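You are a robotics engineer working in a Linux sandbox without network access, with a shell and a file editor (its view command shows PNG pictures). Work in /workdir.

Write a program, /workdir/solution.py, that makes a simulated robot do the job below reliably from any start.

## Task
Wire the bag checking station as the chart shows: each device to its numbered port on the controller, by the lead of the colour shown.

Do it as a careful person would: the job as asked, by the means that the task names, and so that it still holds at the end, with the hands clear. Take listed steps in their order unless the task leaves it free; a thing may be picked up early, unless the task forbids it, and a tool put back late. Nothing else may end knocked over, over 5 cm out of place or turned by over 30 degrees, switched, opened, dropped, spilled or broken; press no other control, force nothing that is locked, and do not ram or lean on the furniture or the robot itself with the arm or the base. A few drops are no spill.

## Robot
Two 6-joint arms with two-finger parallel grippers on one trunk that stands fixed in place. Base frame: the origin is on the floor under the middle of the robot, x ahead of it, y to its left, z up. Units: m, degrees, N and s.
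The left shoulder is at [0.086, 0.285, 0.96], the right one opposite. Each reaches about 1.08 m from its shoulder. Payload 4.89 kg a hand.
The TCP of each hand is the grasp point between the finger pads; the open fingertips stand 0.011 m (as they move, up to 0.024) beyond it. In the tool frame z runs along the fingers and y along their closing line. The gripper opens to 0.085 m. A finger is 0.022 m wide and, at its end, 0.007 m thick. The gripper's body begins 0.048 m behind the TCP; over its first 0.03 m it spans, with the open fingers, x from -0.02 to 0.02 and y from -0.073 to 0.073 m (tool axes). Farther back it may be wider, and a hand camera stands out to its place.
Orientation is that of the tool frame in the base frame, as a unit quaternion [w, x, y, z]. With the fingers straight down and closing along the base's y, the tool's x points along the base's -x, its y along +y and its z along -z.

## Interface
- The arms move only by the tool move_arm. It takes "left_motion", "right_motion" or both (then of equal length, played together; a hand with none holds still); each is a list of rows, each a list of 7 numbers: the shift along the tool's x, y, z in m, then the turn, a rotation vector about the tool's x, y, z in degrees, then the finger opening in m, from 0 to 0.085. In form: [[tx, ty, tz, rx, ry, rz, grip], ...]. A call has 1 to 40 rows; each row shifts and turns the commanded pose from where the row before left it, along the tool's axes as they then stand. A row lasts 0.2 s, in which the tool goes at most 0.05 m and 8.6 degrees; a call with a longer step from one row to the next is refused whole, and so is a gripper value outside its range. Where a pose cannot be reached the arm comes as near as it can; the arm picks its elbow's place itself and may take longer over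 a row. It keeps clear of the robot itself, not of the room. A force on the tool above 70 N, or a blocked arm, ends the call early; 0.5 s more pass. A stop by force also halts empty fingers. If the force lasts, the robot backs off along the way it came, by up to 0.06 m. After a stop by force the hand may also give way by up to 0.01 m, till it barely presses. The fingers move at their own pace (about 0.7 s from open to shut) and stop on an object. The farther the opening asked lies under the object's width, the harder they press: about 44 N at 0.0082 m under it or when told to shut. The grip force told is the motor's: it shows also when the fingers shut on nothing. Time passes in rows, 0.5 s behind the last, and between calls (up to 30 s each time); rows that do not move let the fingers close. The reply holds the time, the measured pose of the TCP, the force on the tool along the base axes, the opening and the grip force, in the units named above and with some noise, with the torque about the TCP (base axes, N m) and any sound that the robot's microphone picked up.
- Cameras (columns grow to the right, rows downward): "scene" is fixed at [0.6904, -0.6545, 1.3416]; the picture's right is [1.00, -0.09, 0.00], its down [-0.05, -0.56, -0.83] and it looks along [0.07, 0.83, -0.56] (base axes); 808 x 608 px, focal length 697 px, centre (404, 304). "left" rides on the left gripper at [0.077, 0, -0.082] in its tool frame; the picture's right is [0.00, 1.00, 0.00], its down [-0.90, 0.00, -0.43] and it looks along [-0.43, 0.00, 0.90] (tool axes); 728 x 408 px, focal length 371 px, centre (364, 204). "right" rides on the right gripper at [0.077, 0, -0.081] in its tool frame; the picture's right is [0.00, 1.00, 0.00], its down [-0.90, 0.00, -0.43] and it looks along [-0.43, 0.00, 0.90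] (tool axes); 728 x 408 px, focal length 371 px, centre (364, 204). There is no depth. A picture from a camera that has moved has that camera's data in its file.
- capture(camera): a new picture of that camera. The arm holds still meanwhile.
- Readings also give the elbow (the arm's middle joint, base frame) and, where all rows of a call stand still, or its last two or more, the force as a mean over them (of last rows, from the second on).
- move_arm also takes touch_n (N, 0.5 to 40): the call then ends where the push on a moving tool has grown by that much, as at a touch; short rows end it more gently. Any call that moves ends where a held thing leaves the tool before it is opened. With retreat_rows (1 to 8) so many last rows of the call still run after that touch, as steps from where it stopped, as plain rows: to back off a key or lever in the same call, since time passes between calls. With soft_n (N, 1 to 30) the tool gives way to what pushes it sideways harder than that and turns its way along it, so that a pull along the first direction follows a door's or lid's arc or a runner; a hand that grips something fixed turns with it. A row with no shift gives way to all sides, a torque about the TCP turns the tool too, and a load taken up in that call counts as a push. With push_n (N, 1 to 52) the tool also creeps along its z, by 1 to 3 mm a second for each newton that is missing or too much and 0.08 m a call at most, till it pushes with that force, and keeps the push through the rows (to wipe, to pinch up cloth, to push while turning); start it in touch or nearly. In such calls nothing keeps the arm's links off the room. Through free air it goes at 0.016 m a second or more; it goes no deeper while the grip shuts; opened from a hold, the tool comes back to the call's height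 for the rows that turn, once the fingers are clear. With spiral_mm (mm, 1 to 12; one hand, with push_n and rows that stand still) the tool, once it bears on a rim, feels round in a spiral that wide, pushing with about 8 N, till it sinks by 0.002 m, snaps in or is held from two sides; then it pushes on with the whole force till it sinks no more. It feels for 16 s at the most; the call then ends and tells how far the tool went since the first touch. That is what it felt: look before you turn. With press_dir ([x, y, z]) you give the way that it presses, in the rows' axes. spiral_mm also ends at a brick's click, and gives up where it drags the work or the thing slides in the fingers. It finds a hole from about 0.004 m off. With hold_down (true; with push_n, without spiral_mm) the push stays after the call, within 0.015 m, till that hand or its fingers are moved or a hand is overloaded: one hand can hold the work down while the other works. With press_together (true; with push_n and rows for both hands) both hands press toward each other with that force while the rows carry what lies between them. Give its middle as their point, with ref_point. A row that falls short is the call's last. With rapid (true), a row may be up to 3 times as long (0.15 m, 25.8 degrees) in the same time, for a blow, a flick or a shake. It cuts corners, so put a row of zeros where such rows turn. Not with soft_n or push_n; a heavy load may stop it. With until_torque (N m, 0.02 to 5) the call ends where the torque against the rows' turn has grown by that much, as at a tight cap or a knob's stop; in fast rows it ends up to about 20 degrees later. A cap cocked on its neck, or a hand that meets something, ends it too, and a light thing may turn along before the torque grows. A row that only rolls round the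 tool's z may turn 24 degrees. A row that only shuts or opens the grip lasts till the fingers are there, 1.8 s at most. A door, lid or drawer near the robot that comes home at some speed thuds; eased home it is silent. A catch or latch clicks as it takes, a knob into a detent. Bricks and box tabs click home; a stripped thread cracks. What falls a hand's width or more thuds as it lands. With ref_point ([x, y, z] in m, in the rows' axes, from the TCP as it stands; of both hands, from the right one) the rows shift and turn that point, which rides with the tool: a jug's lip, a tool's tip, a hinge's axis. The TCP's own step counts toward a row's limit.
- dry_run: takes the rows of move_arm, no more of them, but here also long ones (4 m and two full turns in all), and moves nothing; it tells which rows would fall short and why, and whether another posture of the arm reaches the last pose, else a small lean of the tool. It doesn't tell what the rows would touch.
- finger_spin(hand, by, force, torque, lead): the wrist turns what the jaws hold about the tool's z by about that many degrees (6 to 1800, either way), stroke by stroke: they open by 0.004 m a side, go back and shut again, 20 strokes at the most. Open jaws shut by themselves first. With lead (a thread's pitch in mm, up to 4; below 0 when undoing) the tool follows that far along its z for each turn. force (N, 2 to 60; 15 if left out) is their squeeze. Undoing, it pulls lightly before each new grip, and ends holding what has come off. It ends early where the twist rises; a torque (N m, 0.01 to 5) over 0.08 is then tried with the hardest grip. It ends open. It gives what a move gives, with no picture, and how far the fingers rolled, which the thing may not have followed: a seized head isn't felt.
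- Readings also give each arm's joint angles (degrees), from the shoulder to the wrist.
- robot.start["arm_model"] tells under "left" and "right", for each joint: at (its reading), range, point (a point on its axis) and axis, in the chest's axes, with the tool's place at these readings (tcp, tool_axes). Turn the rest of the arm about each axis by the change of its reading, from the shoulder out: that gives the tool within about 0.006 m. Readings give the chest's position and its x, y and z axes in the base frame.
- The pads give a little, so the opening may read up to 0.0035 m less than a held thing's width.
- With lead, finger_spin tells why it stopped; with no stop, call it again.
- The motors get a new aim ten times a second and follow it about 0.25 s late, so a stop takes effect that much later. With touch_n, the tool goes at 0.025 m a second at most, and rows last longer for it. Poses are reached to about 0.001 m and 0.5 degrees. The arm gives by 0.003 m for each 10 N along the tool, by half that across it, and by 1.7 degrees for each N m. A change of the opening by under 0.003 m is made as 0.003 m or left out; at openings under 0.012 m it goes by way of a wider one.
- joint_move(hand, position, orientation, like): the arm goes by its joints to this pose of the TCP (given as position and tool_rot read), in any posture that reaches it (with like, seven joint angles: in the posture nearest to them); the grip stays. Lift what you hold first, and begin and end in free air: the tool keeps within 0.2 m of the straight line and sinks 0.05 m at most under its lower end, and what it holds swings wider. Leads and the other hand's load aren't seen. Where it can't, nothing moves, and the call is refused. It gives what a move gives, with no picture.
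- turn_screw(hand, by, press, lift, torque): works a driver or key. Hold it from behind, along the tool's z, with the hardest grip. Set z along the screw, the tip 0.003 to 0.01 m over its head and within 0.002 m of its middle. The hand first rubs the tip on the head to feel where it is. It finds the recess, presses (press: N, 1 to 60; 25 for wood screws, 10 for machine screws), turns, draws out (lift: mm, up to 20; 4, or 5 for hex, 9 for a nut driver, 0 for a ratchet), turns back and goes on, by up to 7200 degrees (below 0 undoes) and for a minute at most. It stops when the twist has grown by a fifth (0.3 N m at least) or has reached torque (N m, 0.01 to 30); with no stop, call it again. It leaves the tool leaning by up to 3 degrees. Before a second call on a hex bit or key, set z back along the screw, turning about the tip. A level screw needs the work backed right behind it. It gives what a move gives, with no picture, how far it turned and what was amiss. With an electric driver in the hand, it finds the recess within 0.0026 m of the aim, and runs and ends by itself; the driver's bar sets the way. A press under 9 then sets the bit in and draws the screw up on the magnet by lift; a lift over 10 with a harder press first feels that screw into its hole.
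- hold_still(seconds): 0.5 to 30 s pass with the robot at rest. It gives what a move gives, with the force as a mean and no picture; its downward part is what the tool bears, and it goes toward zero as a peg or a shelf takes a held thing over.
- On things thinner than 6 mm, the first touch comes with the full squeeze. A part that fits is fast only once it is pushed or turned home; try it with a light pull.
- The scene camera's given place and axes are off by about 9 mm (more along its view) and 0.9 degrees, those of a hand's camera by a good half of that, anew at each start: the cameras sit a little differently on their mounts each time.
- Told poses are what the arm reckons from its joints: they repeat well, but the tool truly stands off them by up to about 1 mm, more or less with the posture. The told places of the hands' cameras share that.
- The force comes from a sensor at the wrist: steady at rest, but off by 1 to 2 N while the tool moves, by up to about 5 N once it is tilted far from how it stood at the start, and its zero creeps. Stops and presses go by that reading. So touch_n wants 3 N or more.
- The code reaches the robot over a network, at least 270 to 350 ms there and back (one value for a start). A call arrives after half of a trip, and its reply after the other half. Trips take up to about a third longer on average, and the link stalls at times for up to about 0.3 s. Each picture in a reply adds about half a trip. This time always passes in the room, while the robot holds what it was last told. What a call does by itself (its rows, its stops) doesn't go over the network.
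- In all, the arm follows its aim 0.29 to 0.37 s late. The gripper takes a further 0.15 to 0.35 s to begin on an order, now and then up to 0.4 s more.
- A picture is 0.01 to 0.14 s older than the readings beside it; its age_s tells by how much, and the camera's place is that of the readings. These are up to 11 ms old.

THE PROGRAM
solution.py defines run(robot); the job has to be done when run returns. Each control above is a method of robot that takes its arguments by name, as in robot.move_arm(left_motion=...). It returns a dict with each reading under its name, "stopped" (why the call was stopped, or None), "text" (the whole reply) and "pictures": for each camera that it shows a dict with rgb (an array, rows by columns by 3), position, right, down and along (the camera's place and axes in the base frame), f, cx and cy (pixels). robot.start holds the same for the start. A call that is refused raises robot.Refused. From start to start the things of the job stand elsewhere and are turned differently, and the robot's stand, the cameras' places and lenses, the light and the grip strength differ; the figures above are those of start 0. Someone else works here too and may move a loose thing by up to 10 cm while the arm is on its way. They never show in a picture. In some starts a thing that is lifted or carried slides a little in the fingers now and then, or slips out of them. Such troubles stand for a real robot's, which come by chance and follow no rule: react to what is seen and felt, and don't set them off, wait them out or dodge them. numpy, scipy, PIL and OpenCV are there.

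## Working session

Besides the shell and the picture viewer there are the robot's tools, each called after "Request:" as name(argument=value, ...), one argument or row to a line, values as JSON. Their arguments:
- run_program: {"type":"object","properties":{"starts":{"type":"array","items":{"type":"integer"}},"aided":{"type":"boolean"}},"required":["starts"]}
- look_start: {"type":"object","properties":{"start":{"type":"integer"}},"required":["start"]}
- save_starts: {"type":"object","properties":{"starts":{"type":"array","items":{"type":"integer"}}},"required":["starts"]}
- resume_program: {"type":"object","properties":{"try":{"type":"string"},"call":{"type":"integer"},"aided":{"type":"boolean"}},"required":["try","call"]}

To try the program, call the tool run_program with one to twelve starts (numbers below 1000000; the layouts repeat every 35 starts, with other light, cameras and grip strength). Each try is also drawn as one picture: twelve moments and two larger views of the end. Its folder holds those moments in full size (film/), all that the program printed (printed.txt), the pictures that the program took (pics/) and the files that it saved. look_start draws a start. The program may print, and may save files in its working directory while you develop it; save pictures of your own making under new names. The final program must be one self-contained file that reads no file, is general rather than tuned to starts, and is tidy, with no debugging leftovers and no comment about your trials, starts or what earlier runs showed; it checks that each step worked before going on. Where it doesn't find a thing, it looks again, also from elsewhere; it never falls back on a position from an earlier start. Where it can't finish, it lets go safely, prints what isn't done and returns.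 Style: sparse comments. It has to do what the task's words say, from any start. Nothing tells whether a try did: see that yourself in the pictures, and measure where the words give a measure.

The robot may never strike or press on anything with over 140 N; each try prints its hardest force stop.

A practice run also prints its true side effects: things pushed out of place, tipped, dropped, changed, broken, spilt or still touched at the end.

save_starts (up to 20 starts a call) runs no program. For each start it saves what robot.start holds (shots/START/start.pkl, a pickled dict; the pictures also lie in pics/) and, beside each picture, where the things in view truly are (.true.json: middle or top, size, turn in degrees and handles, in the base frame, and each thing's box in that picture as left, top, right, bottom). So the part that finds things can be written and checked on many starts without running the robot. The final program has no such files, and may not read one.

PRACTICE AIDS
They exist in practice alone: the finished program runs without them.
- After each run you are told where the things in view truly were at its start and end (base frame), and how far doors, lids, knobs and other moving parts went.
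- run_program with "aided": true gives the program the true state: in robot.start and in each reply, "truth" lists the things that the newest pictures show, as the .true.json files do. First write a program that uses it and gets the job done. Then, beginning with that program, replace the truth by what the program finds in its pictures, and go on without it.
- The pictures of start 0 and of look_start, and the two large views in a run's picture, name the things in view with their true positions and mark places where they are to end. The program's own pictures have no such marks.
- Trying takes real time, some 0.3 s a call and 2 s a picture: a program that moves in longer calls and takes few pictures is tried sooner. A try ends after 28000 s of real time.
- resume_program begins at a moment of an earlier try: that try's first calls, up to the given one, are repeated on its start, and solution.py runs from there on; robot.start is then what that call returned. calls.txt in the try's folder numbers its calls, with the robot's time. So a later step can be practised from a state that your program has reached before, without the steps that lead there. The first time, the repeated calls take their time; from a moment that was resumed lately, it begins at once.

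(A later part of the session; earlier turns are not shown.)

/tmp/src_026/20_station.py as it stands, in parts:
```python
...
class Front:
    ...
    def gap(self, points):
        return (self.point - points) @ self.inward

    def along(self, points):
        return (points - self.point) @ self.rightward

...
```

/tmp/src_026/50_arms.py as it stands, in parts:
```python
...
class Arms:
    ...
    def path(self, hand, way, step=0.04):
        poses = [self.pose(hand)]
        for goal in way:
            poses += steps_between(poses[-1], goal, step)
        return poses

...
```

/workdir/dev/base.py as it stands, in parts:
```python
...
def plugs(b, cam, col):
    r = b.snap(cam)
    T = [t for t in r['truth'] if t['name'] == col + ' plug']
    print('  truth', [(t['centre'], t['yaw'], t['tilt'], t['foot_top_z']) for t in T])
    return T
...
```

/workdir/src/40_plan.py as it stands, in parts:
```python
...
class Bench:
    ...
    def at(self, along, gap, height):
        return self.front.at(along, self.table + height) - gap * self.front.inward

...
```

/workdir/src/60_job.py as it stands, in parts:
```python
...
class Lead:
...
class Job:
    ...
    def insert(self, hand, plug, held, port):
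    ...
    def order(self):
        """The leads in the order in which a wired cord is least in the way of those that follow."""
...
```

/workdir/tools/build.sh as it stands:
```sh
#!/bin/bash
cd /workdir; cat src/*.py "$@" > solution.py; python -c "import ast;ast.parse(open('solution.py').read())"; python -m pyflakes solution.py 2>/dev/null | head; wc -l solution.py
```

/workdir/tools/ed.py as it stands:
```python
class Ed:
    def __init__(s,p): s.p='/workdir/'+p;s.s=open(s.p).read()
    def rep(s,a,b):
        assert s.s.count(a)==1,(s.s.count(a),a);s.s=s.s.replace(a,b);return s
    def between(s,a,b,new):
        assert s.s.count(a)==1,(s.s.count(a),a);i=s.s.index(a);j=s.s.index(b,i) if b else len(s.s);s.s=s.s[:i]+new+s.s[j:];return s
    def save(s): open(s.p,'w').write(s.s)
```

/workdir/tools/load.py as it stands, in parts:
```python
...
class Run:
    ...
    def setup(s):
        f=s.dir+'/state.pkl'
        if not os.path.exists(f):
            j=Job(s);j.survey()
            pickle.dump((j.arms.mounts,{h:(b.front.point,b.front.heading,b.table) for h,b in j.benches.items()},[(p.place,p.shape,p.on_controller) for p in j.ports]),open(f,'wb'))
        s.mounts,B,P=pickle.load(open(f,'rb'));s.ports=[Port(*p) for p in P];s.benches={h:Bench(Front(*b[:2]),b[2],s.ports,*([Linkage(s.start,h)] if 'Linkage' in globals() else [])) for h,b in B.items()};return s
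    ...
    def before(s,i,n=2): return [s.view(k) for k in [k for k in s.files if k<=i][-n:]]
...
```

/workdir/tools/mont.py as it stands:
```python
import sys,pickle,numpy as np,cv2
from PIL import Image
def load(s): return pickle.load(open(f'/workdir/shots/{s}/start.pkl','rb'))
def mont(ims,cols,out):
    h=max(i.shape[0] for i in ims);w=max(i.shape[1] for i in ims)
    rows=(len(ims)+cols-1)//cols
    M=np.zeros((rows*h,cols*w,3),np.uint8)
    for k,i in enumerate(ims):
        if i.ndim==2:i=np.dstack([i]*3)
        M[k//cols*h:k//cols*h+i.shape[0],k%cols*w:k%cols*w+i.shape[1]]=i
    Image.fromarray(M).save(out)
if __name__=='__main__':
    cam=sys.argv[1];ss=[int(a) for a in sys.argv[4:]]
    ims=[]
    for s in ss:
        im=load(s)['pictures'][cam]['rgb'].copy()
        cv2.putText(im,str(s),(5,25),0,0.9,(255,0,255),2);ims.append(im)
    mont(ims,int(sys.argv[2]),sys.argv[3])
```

```bash
cd /workdir; cut -c1-150 runs/027_start102/trace.txt; python - <<'E'
exec(open('/workdir/tools/load.py').read())
R=Run('027_start102')
for i,(n,k,r) in enumerate(R.log):
    if 8<i<20 and n=='move_arm' and 'left_motion' in k: print(i,len(k['left_motion']),r['left_position'],r['left_wrist_force'],r['left_gripper_width'],(r.get('stopped') or '')[:40])
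E
```

```text
  0 STEP red
  7   find_plugs  ->  
  7   plan_haul  -> H(G(0.623,0.229 h-14 t0 w0.016 c0) shift[0.1705, 0.1047, 0.0] up0.16) 
  7   plan_haul  -> H(G(0.623,0.229 h-14 t0 w0.016 c0) shift[0.1705, 0.1047, 0.0] up0.16) 
  9   cord_offset  -> [0.0008, 0.0034, 0.0] 
 11   feel  -> True [0.6246 0.2329 0.7644] F[0.2, 0.5, 1.4]
 11   come_down  -> True 
 12   grip left 0.0000 -> None (0.0028, 39.7)
 14   grip left 0.0148 -> None (0.0148, 0.1)
 15 STEP red
 21   find_plugs  ->  
 21   plan_haul  -> H(G(0.652,0.250 h-33 t0 w0.016 c0) shift[0.142, 0.084, 0.0] up0.16) 
 21   plan_haul  -> H(G(0.652,0.250 h-33 t0 w0.016 c0) shift[0.142, 0.084, 0.0] up0.16) 
 23   cord_offset  -> [0.0, 0.0, 0.0] 
 25   feel  -> True [0.6514 0.2501 0.7645] F[-1.2, 0.2, 1.6]
 25   come_down  -> True 
 26   grip left 0.0000 -> None (0.0024, 39.7)
 27   play 5.5 [0.71   0.284  0.8958] [3.3, -2.7, -1.2] None d): the force on the tool changed by as much as was asked; the c
 27   !! drag a move was stopped: stopped in row 6 (left hand): the force on the tool changed by as much as was asked; the commanded pose now lies on 
 29   feel  -> False [0.7093 0.2852 0.769 ] F[-0.7, 0.8, 0.9]
 30   grip left 0.0144 -> None (0.0144, 0.2)
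 31 STEP red
 37   find_plugs  ->  
 37   plan_haul  -> None 
 43   find_plugs  ->  
 43   plan_haul  -> None 
 49   find_plugs  ->  
 49   plan_haul  -> None 
 49   !! step no loose plug was seen
 51 END t 678.0 cpu 2.2
10 1 [0.6241, 0.2332, 0.7868] [-0.2, -0.2, 0.4] 0.0164 
11 9 [0.6246, 0.2329, 0.7644] [0.2, 0.5, 1.4] 0.0164 stopped in row 9 (left hand): the force 
12 2 [0.6245, 0.2328, 0.7644] [0.0, 0.4, 0.5] 0.0028 
13 12 [0.7921, 0.338, 0.776] [-0.8, 0.3, 1.0] 0.0028 
14 2 [0.7921, 0.338, 0.7762] [-1.0, 0.7, 0.8] 0.0148 
15 5 [0.7907, 0.3364, 0.9096] [0.2, -2.7, -1.6] 0.0152 
16 5 [0.7354, 0.2535, 0.9298] [0.1, 0.3, 0.9] 0.0852 
18 5 [0.7238, 0.3527, 1.0706] [-0.5, 0.3, -0.2] 0.0852 
```

View /workdir/runs/027_start102/film.png

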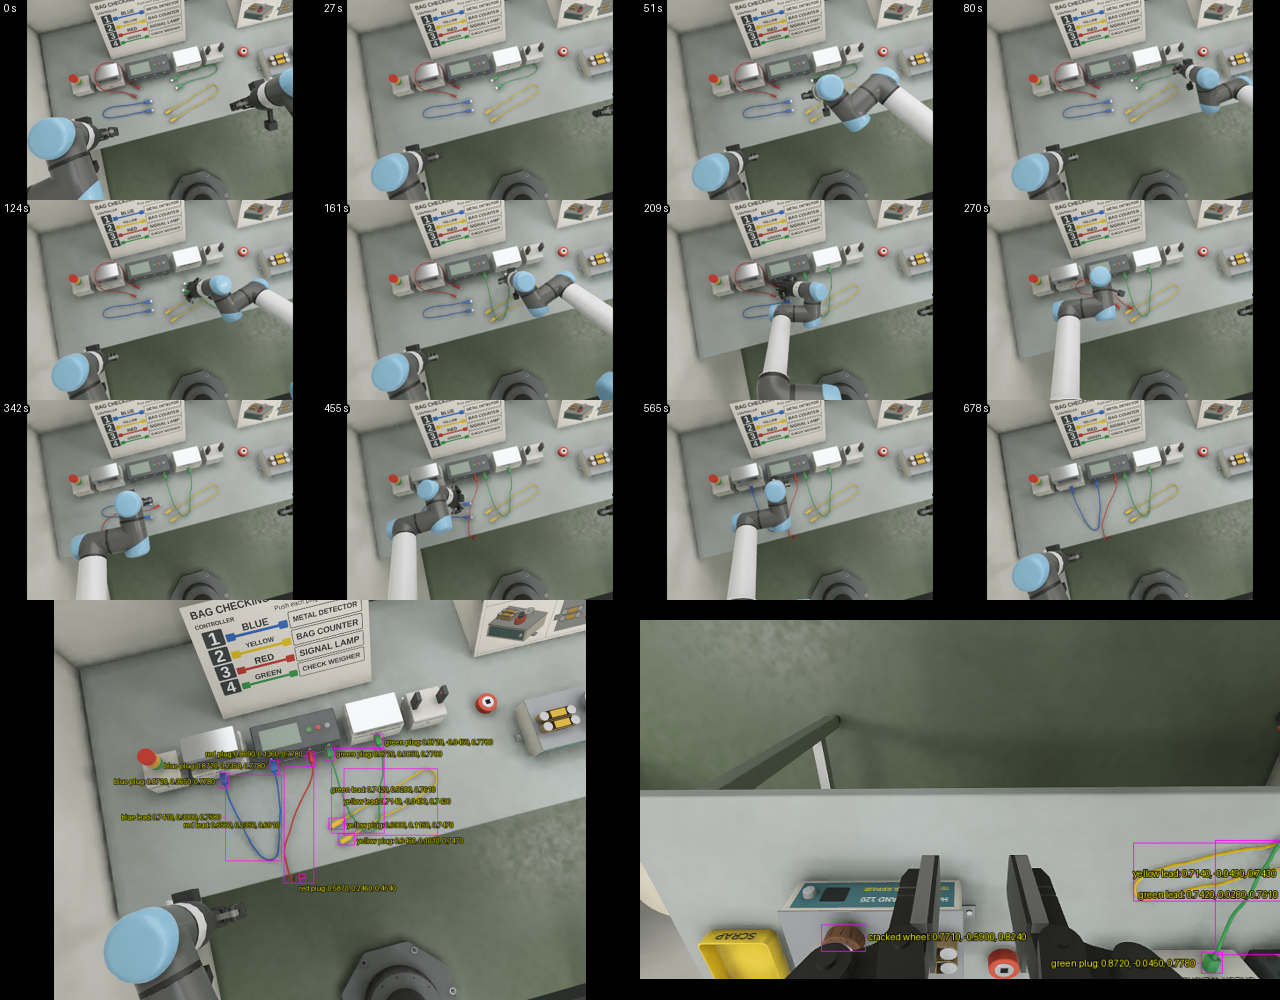

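```bash
cd /workdir; cat > tools/t_order.py <<'E'
exec(open('/workdir/tools/load.py').read())
import re
PORTS={'blue':(2,1),'yellow':(3,7),'red':(4,0),'green':(5,6)}
for run in sys.argv[1:]:
    R=Run(run).setup();n=int([l for l in open(R.dir+'/trace.txt') if 'LEADS' in l][0].split()[0]);vs=R.before(n,6);j=Job(R);j.benches=R.benches
    j.seen={v[0].hand:[v[1],v[0],v[2]] for v in (vs[:3],vs[3:])};j.leads=[Lead(c,1,[R.ports[k] for k in ks],'left' if c in('red','blue') else 'right') for c,ks in PORTS.items()]
    t0=time.time();print(int(run.split('start')[1])%35,''.join(l.colour[0] for l in j.order()),round(time.time()-t0,1),end='; ',flush=True)
E
python tools/t_order.py 026_start{74,89,101,102,76,85,97,70,84,94,92,99} 021_start55; tools/build.sh dev/hook.py
```

```text
4 rbgy 3.2; 19 bygr 3.6; 31 grby 3.4; 32 rbgy 3.2; 6 rbgy 3.0; 15 gyrb 3.3; 27 grby 3.1; 0 yrbg 3.5; 14 rbgy 3.4; 24 grby 2.9; 22 rbyg 3.0; 29 rbgy 2.7; 20 rbyg 3.0; 1814 solution.py
```

```bash
cd /workdir; python - <<'E'
import sys; sys.path.insert(0,'tools')
from ed import Ed
e=Ed('src/60_job.py')
e.between('''            front = self.benches[later.hand].front
            covered''','''        return min(permutations''','''            bench = self.benches[later.hand]
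            ends = [bench.front.along(port.place) for port in first.ports]
            gaps = np.arange(0, 0.225, 0.005)
            cord = cKDTree([bench.at(np.interp(gap, (0.07, 0.22), (end, np.mean(ends))), gap, 0.0) for end, gap in product(ends, gaps)])
            covered = sum(np.clip(2 - cord.query(plug.place)[0] / 0.02, 0, 1) * (1.0 if bench.front.gap(plug.place) < 0.13 else 0.2)
                          for plug in plugs[later])
            return covered + (first.hand == later.hand) * (0.7 * cramped[later] + 0.3 * (first.span < later.span))

''')
e.save()
E
python tools/t_order.py 026_start{74,89,101,102,76,85,97,70,84,94,92,99} 021_start55 015_start{1,8,9,10}; tools/build.sh dev/hook.py
```

```text
4 rbgy 3.2; 19 bgyr 3.4; 31 rbgy 3.4; 32 rbgy 3.3; 6 rbgy 3.4; 15 gyrb 3.9; 27 gyrb 3.6; 0 yrbg 4.1; 14 yrbg 3.7; 24 gyrb 3.6; 22 rbyg 3.6; 29 rbgy 3.6; 20 yrbg 3.7; 1817 solution.py
Traceback (most recent call last):
  File "/workdir/tools/t_order.py", line 5, in <module>
    R=Run(run).setup();n=int([l for l in open(R.dir+'/trace.txt') if 'LEADS' in l][0].split()[0]);vs=R.before(n,6);j=Job(R);j.benches=R.benches
  File "<string>", line 35, in setup
  File "/workdir/src/60_job.py", line 74, in survey
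    self.arms.go({hand: [self.rest(hand)] for hand in HANDS}, within=0.02)
    ~~~~~~~~~~~~^^^^^^^^^^^^^^^^^^^^^^^^^^^^^^^^^^^^^^^^^^^^^^^^^^^^^^^^^^
  File "/workdir/src/50_arms.py", line 61, in go
    if self.play({hand: self.rows(hand, way, step) for hand, way in ways.items()}, **options):
       ~~~~~~~~~^^^^^^^^^^^^^^^^^^^^^^^^^^^^^^^^^^^^^^^^^^^^^^^^^^^^^^^^^^^^^^^^^^^^^^^^^^^^^
  File "/workdir/src/50_arms.py", line 45, in play
    self.reading = self.robot.move_arm(**{name: rows[first:first + 40] for name, rows in motions.items()}, **options)
                   ~~~~~~~~~~~~~~~~~~~^^^^^^^^^^^^^^^^^^^^^^^^^^^^^^^^^^^^^^^^^^^^^^^^^^^^^^^^^^^^^^^^^^^^^^^^^^^^^^^
  File "<string>", line 30, in call
AssertionError: (24, 'move_arm', 'capture')
```

```bash
cd /workdir && ls && wc -l src/*.py && cat tools/build.sh && cat src/60_job.py
```

```text
dev
pics
runs
shots
solution.py
src
start0
tools
view
   49 src/00_head.py
  103 src/10_view.py
   30 src/15_colour.py
  219 src/20_station.py
   75 src/25_chart.py
  137 src/30_plug.py
  161 src/35_table.py
  417 src/40_plan.py
   85 src/50_arms.py
  471 src/60_job.py
 1747 total
#!/bin/bash
cd /workdir; cat src/*.py "$@" > solution.py; python -c "import ast;ast.parse(open('solution.py').read())"; python -m pyflakes solution.py 2>/dev/null | head; wc -l solution.py

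# ---------------------------------------------------------------- the job

@dataclass(eq=False)
class Lead:
    colour: str
    number: int
    ports: list
    hand: str
    tried: list = field(default_factory=list)

    @property
    def shape(self):
        return self.ports[0].shape

    @property
    def open_ports(self):
        return [port for port in self.ports if not port.seated]

    @property
    def span(self):
        return np.linalg.norm(self.ports[0].place - self.ports[1].place)

    def tries(self, kind, place, within=0.01):
        return sum(done == kind and np.linalg.norm((place - there)[:2]) < within for done, there in self.tried)


class Job:
    def __init__(self, robot):
        self.arms = Arms(robot)
        self.linkages = {hand: Linkage(robot.start, hand) for hand in HANDS}
        self.benches, self.seen, self.ports, self.leads = {}, {}, [], []
        self.views = {hand: [] for hand in HANDS}

    # -------- getting to know the station

    def look_with_both(self, poses):
        self.arms.go({hand: [pose] for hand, pose in zip(HANDS, poses)}, within=0.02)
        views = [self.arms.look(hand) for hand in HANDS]
        for view in views:
            self.views[view.hand].append(view)
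        return views

    def find_front(self):
        points = []
        for ahead, tilt in ((0.73, 30), (0.68, 35), (0.78, 40)):
            pairs = [self.look_with_both([(np.array([ahead, y + shift, 0.96]), tool_axes(0, tilt)) for y in (0.3, -0.04)])
                     for shift in (0.07, -0.03)]
            points += [stereo_points(*pair) for pair in zip(*pairs)]
            with suppress(Trouble):
                return upright_plane(np.vstack(points))
        raise Trouble("the fronts of the boxes were not found")

    def survey_from(self, front, stands):
        for along, gap, height, heading, tilt in stands:
            places = [front.at(front.along(np.array([front.point[0], y, 0])) + along, front.point[2] + height) - gap * front.inward
                      for y in (0.3, -0.04)]
            self.look_with_both([(place, tool_axes(front.heading + heading, tilt)) for place in places])

    def survey(self):
        front = self.find_front()
        self.survey_from(front, [(0, 0.09, 0.13, 0, 0), (0.02, 0.095, 0.08, -30, 25), (0.07, 0.095, 0.055, 0, 30),
                                 (-0.05, 0.095, 0.055, 0, 30), (-0.02, 0.095, 0.08, 30, 25)])
        fronts = {hand: calibrate(self.views[hand], front) for hand in HANDS}
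        for more in ([(-0.12, 0.1, 0.07, 0, 30), (0.12, 0.1, 0.07, 0, 30)], [(-0.1, 0.13, 0.1, 25, 30), (0.1, 0.13, 0.1, -25, 30)], []):
            self.ports = merged([find_ports(self.views[hand], fronts[hand]) for hand in HANDS], front)
            if sorted(port.on_controller for port in self.ports) == [False] * 4 + [True] * 4:
                break
            self.survey_from(front, more)
        else:
            raise Trouble("the eight ports were not all found")
        table = np.median([port.place[2] for port in self.ports]) - 0.038
        self.benches = {hand: Bench(fronts[hand], table, self.ports, self.linkages[hand]) for hand in HANDS}
        self.arms.go({hand: [self.rest(hand)] for hand in HANDS}, within=0.02)
        self.read_wiring()
        for hand in HANDS:
            self.touch_table(hand)

    def rest(self, hand):
        return np.array([0.55, 0.4, 1.02] if hand == "left" else [0.5, -0.43, 1.04]), tool_axes(0, 0)

    def read_wiring(self):
        bench = self.benches["left"]
        sockets = [port for port in self.ports if port.on_controller]
        devices = [port for port in self.ports if not port.on_controller]
        labels = [[shape for hand in HANDS for shape in device_label(self.views[hand], self.benches[hand].front, port)]
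                  for port in devices]
        middle = bench.front.along(np.mean([port.place for port in sockets], 0))
        for along, gap, height, tilt in ((0, 0.01, 0.32, 40), (0.06, 0.0, 0.36, 35), (-0.05, -0.03, 0.33, 33), (0.02, 0.11, 0.28, 52)):
            self.travel("left", (bench.at(middle + along, gap, height), tool_axes(bench.front.heading, tilt)))
            with suppress(Trouble):
                chart = read_chart(self.arms.look("left"))
                match = np.array([[likeness(words, label) * (socket.shape == device.shape) for device, label in zip(devices, labels)]
                                  for (_, words), socket in zip(chart, sockets)])
                rows, columns = linear_sum_assignment(-match)
                if np.sort(match[rows, columns])[1] > 0.6 and match[rows, columns].min() > 0:
                    for row, column in zip(rows, columns):
                        hand = "left" if bench.front.along(devices[column].place) < middle else "right"
                        self.leads.append(Lead(chart[row][0], row + 1, [sockets[row], devices[column]], hand))
                    return
        raise Trouble("the chart could not be read")

    def touch_table(self, hand):
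        bench, views = self.benches[hand], self.overview(hand)
        self.seen[hand] = views
        around = box_corners(np.arange(-0.03, 0.031, 0.004), np.arange(-0.03, 0.031, 0.004), (0.0, 0.01))
        middle = bench.front.along(self.arms.pose(hand)[0])
        spots = [bench.at(middle + along, gap, 0.0) for gap in (0.15, 0.12, 0.18, 0.09, 0.21)
                 for along in sorted(np.arange(-0.2, 0.21, 0.02), key=abs)]
        clutter = Clutter(views, spots[0], margin=0.004)
        self.arms.openings[hand] = 0.016
        for spot in sorted(spots, key=lambda spot: clutter.taken(spot + around).sum())[:6]:
            self.travel(hand, Grasp(spot + 0.015 * UP, 0, 0, 0.016).pose())
            touched = self.arms.feel(hand, -0.03 * UP)
            height = self.arms.pose(hand)[0][2] - fingertip(self.arms.width(hand))
            self.rise(hand)
            if touched and height < bench.table + 0.007:
                bench.table = height
                return
        raise Trouble("the table was not felt")

    # -------- moving about

    def rise(self, hand):
        """Straight back out along the fingers, then up clear of the station."""
        bench, (place, axes) = self.benches[hand], self.arms.pose(hand)
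        if place[2] < bench.table + 0.15:
            back = place - 0.05 * axes[:, 2], axes
            self.arms.go({hand: [back, bench.above(back)]}, within=0.02)

    def travel(self, hand, goal, within=0.006):
        """Takes the empty hand to a pose from above, the other hand out of its way."""
        other = other_than(hand)
        if self.arms.miss(other, self.rest(other)) > 0.03:
            self.rise(other)
            self.arms.go({other: [self.rest(other)]}, within=0.02)
        self.rise(hand)
        bench = self.benches[hand]
        self.guarded(hand, [bench.above(goal), goal] if goal[0][2] < bench.table + 0.15 else [goal], within=within)

    def guarded(self, hand, way, **options):
        if not self.benches[hand].allows(self.arms.path(hand, way, 0.015)[1:], self.arms.openings[hand]):
            raise Trouble("the arm has no room for its way")
        self.arms.go({hand: way}, **options)

    def overview(self, hand, shift=0.0, out=0.0):
        bench = self.benches[hand]
        first, last = (bench.front.along(self.ports[k].place) for k in (0, -1))
        middle = first + (last - first) * (0.22 if hand == "left" else 0.78)
        inward = 1 if hand == "left" else -1
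        self.rise(hand)
        self.arms.openings[hand], views = 0.085, []
        for along, gap, height, tilt in ((0.1, 0.15, 0.19, 9), (0.0, 0.16, 0.33, -8), (0.11, 0.15, 0.2, -20)):
            poses = [(bench.at(middle + (along + shift - back) * inward, gap + out + back / 2, height), tool_axes(bench.front.heading, tilt))
                     for back in (0.0, 0.02, 0.04, 0.07, 0.1)]
            self.travel(hand, next((pose for pose in poses if bench.allows([pose], 0.085)), poses[-1]), within=0.03)
            views.append(self.arms.look(hand))
        return [views[1], views[0], views[2]]

    # -------- one plug

    def loose_plugs(self, hand, views, lead):
        bench = self.benches[hand]
        seated = [bench.seat(port, lead.colour) for port in lead.ports if port.seated]
        return find_plugs(views, lead.colour, lead.shape, bench.table, bench.front, seated)

    def close_look(self, hand, plug, grasp):
        self.arms.openings[hand] = 0.04
        self.travel(hand, grasp.pose(0.045))
        view = self.arms.look(hand)
        return view, look_again(view, plug, self.benches[hand].front)

    def come_down(self, hand, grasp, beyond):
        """Lowers the open fingers along themselves, at most this far beyond the grasp; tells whether they touched."""
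        self.arms.openings[hand] = grasp.opening
        self.guarded(hand, [grasp.pose(0.022)], within=0.0018)
        place, axes = self.arms.pose(hand)
        touched = self.arms.feel(hand, ((grasp.pose()[0] - place) @ axes[:, 2] + beyond) * axes[:, 2], step=0.003)
        if self.arms.pose(hand)[0][2] > grasp.pose()[0][2] + 0.005:
            raise Trouble("the fingers came down on something")
        return touched

    def pick(self, hand, views, plug):
        bench = self.benches[hand]
        earlier = plug_parts(plug)[:2]
        plug.pose[2] += bench.table - self.benches[views[0].hand].table
        near, plug = self.close_look(hand, plug, plug_grasp(plug))
        grasp = plan_grasp(bench, [*views, near], plug, 0.002, earlier)
        if grasp is None:
            raise Trouble("there is no room to take the plug")
        if self.come_down(hand, grasp, 0.005):
            place, axes = self.arms.pose(hand)
            self.arms.go({hand: [(place + 0.001 * UP, axes)]})
        self.arms.grip(hand, 0.0)
        if not self.holds(hand, plug):
            raise Trouble("the fingers did not get the plug")
        place, axes = self.arms.pose(hand)
        return (plug.place - place) @ axes * [1, 0, 1]

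    def holds(self, hand, plug):
        return -0.003 < self.arms.width(hand) - plug.model.width < 0.0015

    def carry(self, hand, plug, held, port):
        bench, (place, axes) = self.benches[hand], self.arms.pose(hand)
        ahead = tool_axes(bench.front.heading, TILT)
        standoff = bench.seat(port, plug.colour).place - bench.front.inward * (plug.model.tip + 0.018) - ahead @ held
        way = [(place + 0.02 * UP, axes),
               (bench.at(bench.front.along(place), max(bench.front.gap(place), 0.1), 0.1), axes),
               (bench.at(bench.front.along(standoff), 0.09, 0.1), ahead), (standoff, ahead)]
        self.guarded(hand, way, within=0.003, touch_n=9)
        if not self.holds(hand, plug):
            raise Trouble("the plug slipped out of the fingers")

    def aim(self, hand, plug, held, port):
        """Sets the held plug level and square before its port; gives its middle and its tip in tool axes."""
        front, view, (place, axes) = self.benches[hand].front, self.arms.look(hand), self.arms.pose(hand)
        seen = fit_held(view, plug, held)
        port.place = sight_port(view, front, port)
        level = turn("z", front.heading) @ turn("y", seen.pose[4]) @ turn("z", -front.heading)
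        square = turn("z", wrap(front.heading - heading_of(-axes[:, 0]))) @ level @ axes
        tip = (seen.tip() - place) @ axes
        self.guarded(hand, [(port.place - 0.004 * front.inward - square @ tip, square)], within=0.002)
        return (seen.place - place) @ axes, tip

    def push(self, hand, strokes, free):
        """Pushes till the plug snaps, easing off any force across its way and rocking it if it binds.

        free is the force with no load."""
        inward = self.benches[hand].front.inward
        rocking = [turn(axis, degrees) for axis, degrees in product("yz", (-3, 6, -3))]
        for stroke, rock in [*((stroke, np.eye(3)) for stroke in strokes), *((0.001, rock) for rock in rocking * 2)]:
            if "snap" in self.arms.heard:
                return True
            (place, axes), load = self.arms.pose(hand), self.arms.force(hand) - free
            give = np.clip((load - load @ inward * inward) / 6000, -0.001, 0.001)
            goal = (place + stroke * inward * (-load @ inward < 28) + give, rock @ axes)
            self.arms.play({hand: self.arms.rows(hand, [goal], 0.003)}, touch_n=36)
        return "snap" in self.arms.heard

    def insert(self, hand, plug, held, port):
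        front = self.benches[hand].front
        for _ in range(3):
            held, tip = self.aim(hand, plug, held, port)
            free = self.arms.force(hand)
            self.arms.heard.discard("snap")
            if self.arms.feel(hand, 0.008 * front.inward, force=10, step=0.001):
                press = (front.inward @ self.arms.pose(hand)[1]).tolist()
                self.arms.play({hand: [[0.0] * 7] * 3}, push_n=10, spiral_mm=4, press_dir=press)
            place, axes = self.arms.pose(hand)
            rest = plug.model.tip + front.gap(place + axes @ tip)
            if self.push(hand, (rest / 2, rest / 2 + 0.003, 0.003, 0.003), free):
                return
            if front.gap(fit_held(self.arms.look(hand), plug, held).tip()) < -0.005:
                return self.press_home(hand, plug, port)
            place, axes = self.arms.pose(hand)
            self.arms.go({hand: [(place + (front.gap(place + axes @ tip) - 0.018) * front.inward, axes)]}, step=0.005, within=0.012)
            if not self.holds(hand, plug):
                raise Trouble("the plug slipped out of the fingers")
        raise Trouble("the plug did not find its port")

    def behind(self, hand, plug, port):
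        """A hold on the boot of a plug that stands in its port."""
        front = self.benches[hand].front
        point = front.at(front.along(port.place), port.place[2] - 0.004) - (plug.model.length + 0.021) * front.inward
        return Grasp(point, front.heading, TILT, plug.model.width + 0.01)

    def press_home(self, hand, plug, port):
        """Pushes a plug from behind its body, where it cannot slide in the fingers."""
        behind = self.behind(hand, plug, port)
        self.arms.grip(hand, behind.opening)
        self.arms.go({hand: [behind.pose()]}, within=0.002, step=0.01)
        self.arms.grip(hand, 0.0)
        if not 0.002 < self.arms.width(hand) < 0.009:
            raise Trouble("the plug did not stay in its port")
        self.arms.heard.discard("snap")
        self.push(hand, (0.005, *[0.003] * 5), self.arms.force(hand))

    def let_go(self, hand):
        """Sets down whatever the hand holds and comes away."""
        if self.arms.openings[hand] == 0 and self.arms.width(hand) > 0.0008 and hand in self.benches:
            bench, (place, axes) = self.benches[hand], self.arms.pose(hand)
            if place[2] > bench.table + 0.035:
                out = bench.at(bench.front.along(place), np.clip(bench.front.gap(place), 0.11, 0.22), place[2] - bench.table)
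                with suppress(Trouble):
                    self.arms.go({hand: [(out, axes)]}, touch_n=9)
                self.arms.feel(hand, (bench.table + 0.029 - place[2]) * UP, step=0.005)
        self.release(hand)

    def release(self, hand):
        if self.arms.openings[hand] == 0:
            self.arms.grip(hand, self.arms.width(hand) + 0.012)
        self.rise(hand)

    def drag(self, lead, drag):
        """Draws a plug into the open by its cord."""
        hand, pinch = lead.hand, drag.pinches[0]
        lead.tried.append(("drag", drag.site.place))
        self.arms.openings[hand] = 0.04
        self.travel(hand, pinch.pose(0.04))
        offset = cord_offset(self.arms.look(hand), lead.colour, pinch, self.benches[hand].table)
        self.come_down(hand, replace(pinch, point=pinch.point + offset), 0.005)
        self.arms.grip(hand, 0.0)
        if not 0.0008 < self.arms.width(hand) < 0.0055:
            raise Trouble("the fingers did not get the cord")
        self.guarded(hand, drag.way(self.arms.pose(hand)), within=0.02, touch_n=5.5)
        self.release(hand)

    def lift(self, lead, lift):
        """Lays a plug in the open."""
        hand, hold = lead.hand, lift.pinches[0]
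        lead.tried.append(("lift", lift.plug.place))
        _, plug = self.close_look(hand, lift.plug, hold)
        self.come_down(hand, replace(hold, point=hold.point + (plug.place - lift.plug.place) * [1, 1, 0]), 0.0)
        self.arms.grip(hand, 0.0)
        if not -0.005 < self.arms.width(hand) - plug.model.width < 0.003:
            raise Trouble("the fingers did not get the plug")
        self.guarded(hand, lift.way(self.arms.pose(hand)), within=0.02, touch_n=5.5)
        self.release(hand)

    def port_for(self, lead, plug, plugs):
        """The open port that leaves the lead uncrossed, and how far it takes the plug from its twin."""
        ports = sorted(lead.open_ports, key=self.ports.index)
        twin = next((other for other in plugs if other is not plug), None)
        if twin is None:
            return ports[0], 0.0
        side = np.sign((twin.place - plug.place) @ (toward(plug.heading + 90) + toward(twin.heading + 90)))
        port = ports[-1] if side > 0 else ports[0]
        return port, side * (port.place - twin.place) @ self.benches[lead.hand].front.rightward

    def search(self, lead):
        """The lead's loose plugs: one about to go over the table's edge first, else the one nearest to the boxes."""
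        def urgency(plug):
            gap = self.benches[lead.hand].front.gap(plug.place)
            return gap if gap < TABLE_DEPTH - 0.04 else -gap

        for shift, out in ((0.0, 0.0), (0.09, 0.04), (-0.05, 0.08)):
            views = self.overview(lead.hand, shift, out)
            plugs = self.loose_plugs(lead.hand, views, lead)
            if plugs or plan_haul(self.benches[lead.hand], views, lead):
                return views, sorted(plugs, key=urgency)
        raise DeadEnd("no loose plug was seen")

    def hands_for(self, lead, port):
        return [hand for hand in (lead.hand, other_than(lead.hand)) if self.benches[hand].serves(port)]

    def taker(self, lead, views, plug, port):
        """The hand that can take the plug as it lies and bring it to the port."""
        hands = self.hands_for(lead, port) if lead.tries("pick", plug.place) < 2 else []
        return next((hand for hand in hands if plan_grasp(self.benches[hand], views, plug, 0.006)), None)

    def connect(self, hand, views, plug, port):
        held = self.pick(hand, views, plug)
        self.carry(hand, plug, held, port)
        port.used = True
        self.insert(hand, plug, held, port)
        port.seated = plug.colour
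        self.release(hand)

    def step(self, lead):
        """Looks at a lead and does the next thing for it; a plug near the boxes is drawn out before its twin is fixed."""
        views, plugs = self.search(lead)
        ready = []
        for plug in plugs:
            port, parting = self.port_for(lead, plug, plugs)
            hand = self.taker(lead, views, plug, port)
            if hand:
                ready.append((parting, hand, plug, port))
            elif not ready:
                takers = [self.benches[hand] for hand in self.hands_for(lead, port)]
                remedy = Remedies(self.benches[lead.hand], views, lead, plug).best(takers)
                if remedy:
                    return (self.lift if isinstance(remedy, Lift) else self.drag)(lead, remedy)
        if not ready:
            haul = plan_haul(self.benches[lead.hand], views, lead)
            if haul is None:
                raise DeadEnd("no way to take a plug was found")
            return self.drag(lead, haul)
        _, hand, plug, port = max(ready, key=lambda option: option[0])
        lead.tried.append(("pick", plug.place))
        self.connect(hand, views, plug, port)

    # -------- all of them

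    def stands_out(self, hand, seat):
        """How far a plug stands out of its port; None where it is not there."""
        bench, self.arms.openings[hand] = self.benches[hand], 0.085
        for aside, gap, tilt in ((0.0, 0.06, 10), (0.04, 0.05, 0), (-0.04, 0.08, 20)):
            pose = bench.at(bench.front.along(seat.place) + aside, gap, 0.15), tool_axes(bench.front.heading, tilt)
            if aside == 0 or bench.allows([pose], 0.085, 0.005):
                self.travel(hand, pose, within=0.02)
                found = plug_in_port(self.arms.look(hand), seat)
                if found.fit > 0.6:
                    return bench.front.gap(found.place) - bench.front.gap(seat.place)
        return None

    def review(self, lead, port):
        """Looks whether the plug is right home, and presses it there if it stands out."""
        hand, port.home = self.hands_for(lead, port)[0], False
        seat = self.benches[hand].seat(port, lead.colour)
        for presses_left in (2, 1, 0):
            out = self.stands_out(hand, seat)
            port.seated, port.home = ("", False) if out is None else (lead.colour, out < 0.0013)
            if port.home or not port.seated or not presses_left:
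                return
            behind = self.behind(hand, seat, port)
            self.arms.openings[hand] = behind.opening
            self.travel(hand, behind.pose(0.04))
            self.press_home(hand, seat, port)
            self.release(hand)

    def order(self):
        """The leads in the order in which a wired cord is least in the way of those that follow."""
        plugs = {lead: self.loose_plugs(lead.hand, self.seen[lead.hand], lead) for lead in self.leads}
        cramped = {lead: not all(plug_holds(self.benches[lead.hand], self.seen[lead.hand], plug) for plug in plugs[lead])
                   for lead in self.leads}

        def hindrance(first, later):
            bench = self.benches[later.hand]
            ends = [bench.front.along(port.place) for port in first.ports]
            gaps = np.arange(0, 0.225, 0.005)
            cord = cKDTree([bench.at(np.interp(gap, (0.07, 0.22), (end, np.mean(ends))), gap, 0.0) for end, gap in product(ends, gaps)])
            covered = sum(np.clip(2 - cord.query(plug.place)[0] / 0.02, 0, 1) * (1.0 if bench.front.gap(plug.place) < 0.13 else 0.2)
                          for plug in plugs[later])
            return covered + (first.hand == later.hand) * (0.7 * cramped[later] + 0.3 * (first.span < later.span))

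        return min(permutations(self.leads), key=lambda order: sum(hindrance(*pair) for pair in combinations(order, 2)))

    def wire(self):
        order = self.order()
        for _ in range(5):
            for lead in order:
                for _ in range(8):
                    if not lead.open_ports or "pop" in self.arms.heard or not self.attempt(self.step, lead):
                        break
            self.arms.heard.clear()
            for port, lead in product(self.ports, order):
                if port.used and port in lead.ports:
                    self.attempt(self.review, lead, port)
            if all(port.home for port in self.ports):
                return

    def attempt(self, action, lead, *more):
        """Tells whether it makes sense to go on with this lead."""
        try:
            action(lead, *more)
        except Trouble as trouble:
            print(f"{lead.colour} lead: {trouble}")
            for hand in HANDS:
                with suppress(Trouble):
                    self.let_go(hand)
            return not isinstance(trouble, DeadEnd)
        return True

    def finish(self):
        for hand in self.benches:
            with suppress(Trouble):
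                self.let_go(hand)
                self.arms.go({hand: [self.rest(hand)]}, within=0.03)


def run(robot):
    job = Job(robot)
    try:
        job.survey()
        job.wire()
    except Trouble as trouble:
        print(f"Stopped: {trouble}")
    job.finish()
    for lead in job.leads:
        if not all(port.home for port in lead.ports):
            print(f"Not done: the {lead.colour} lead")
```

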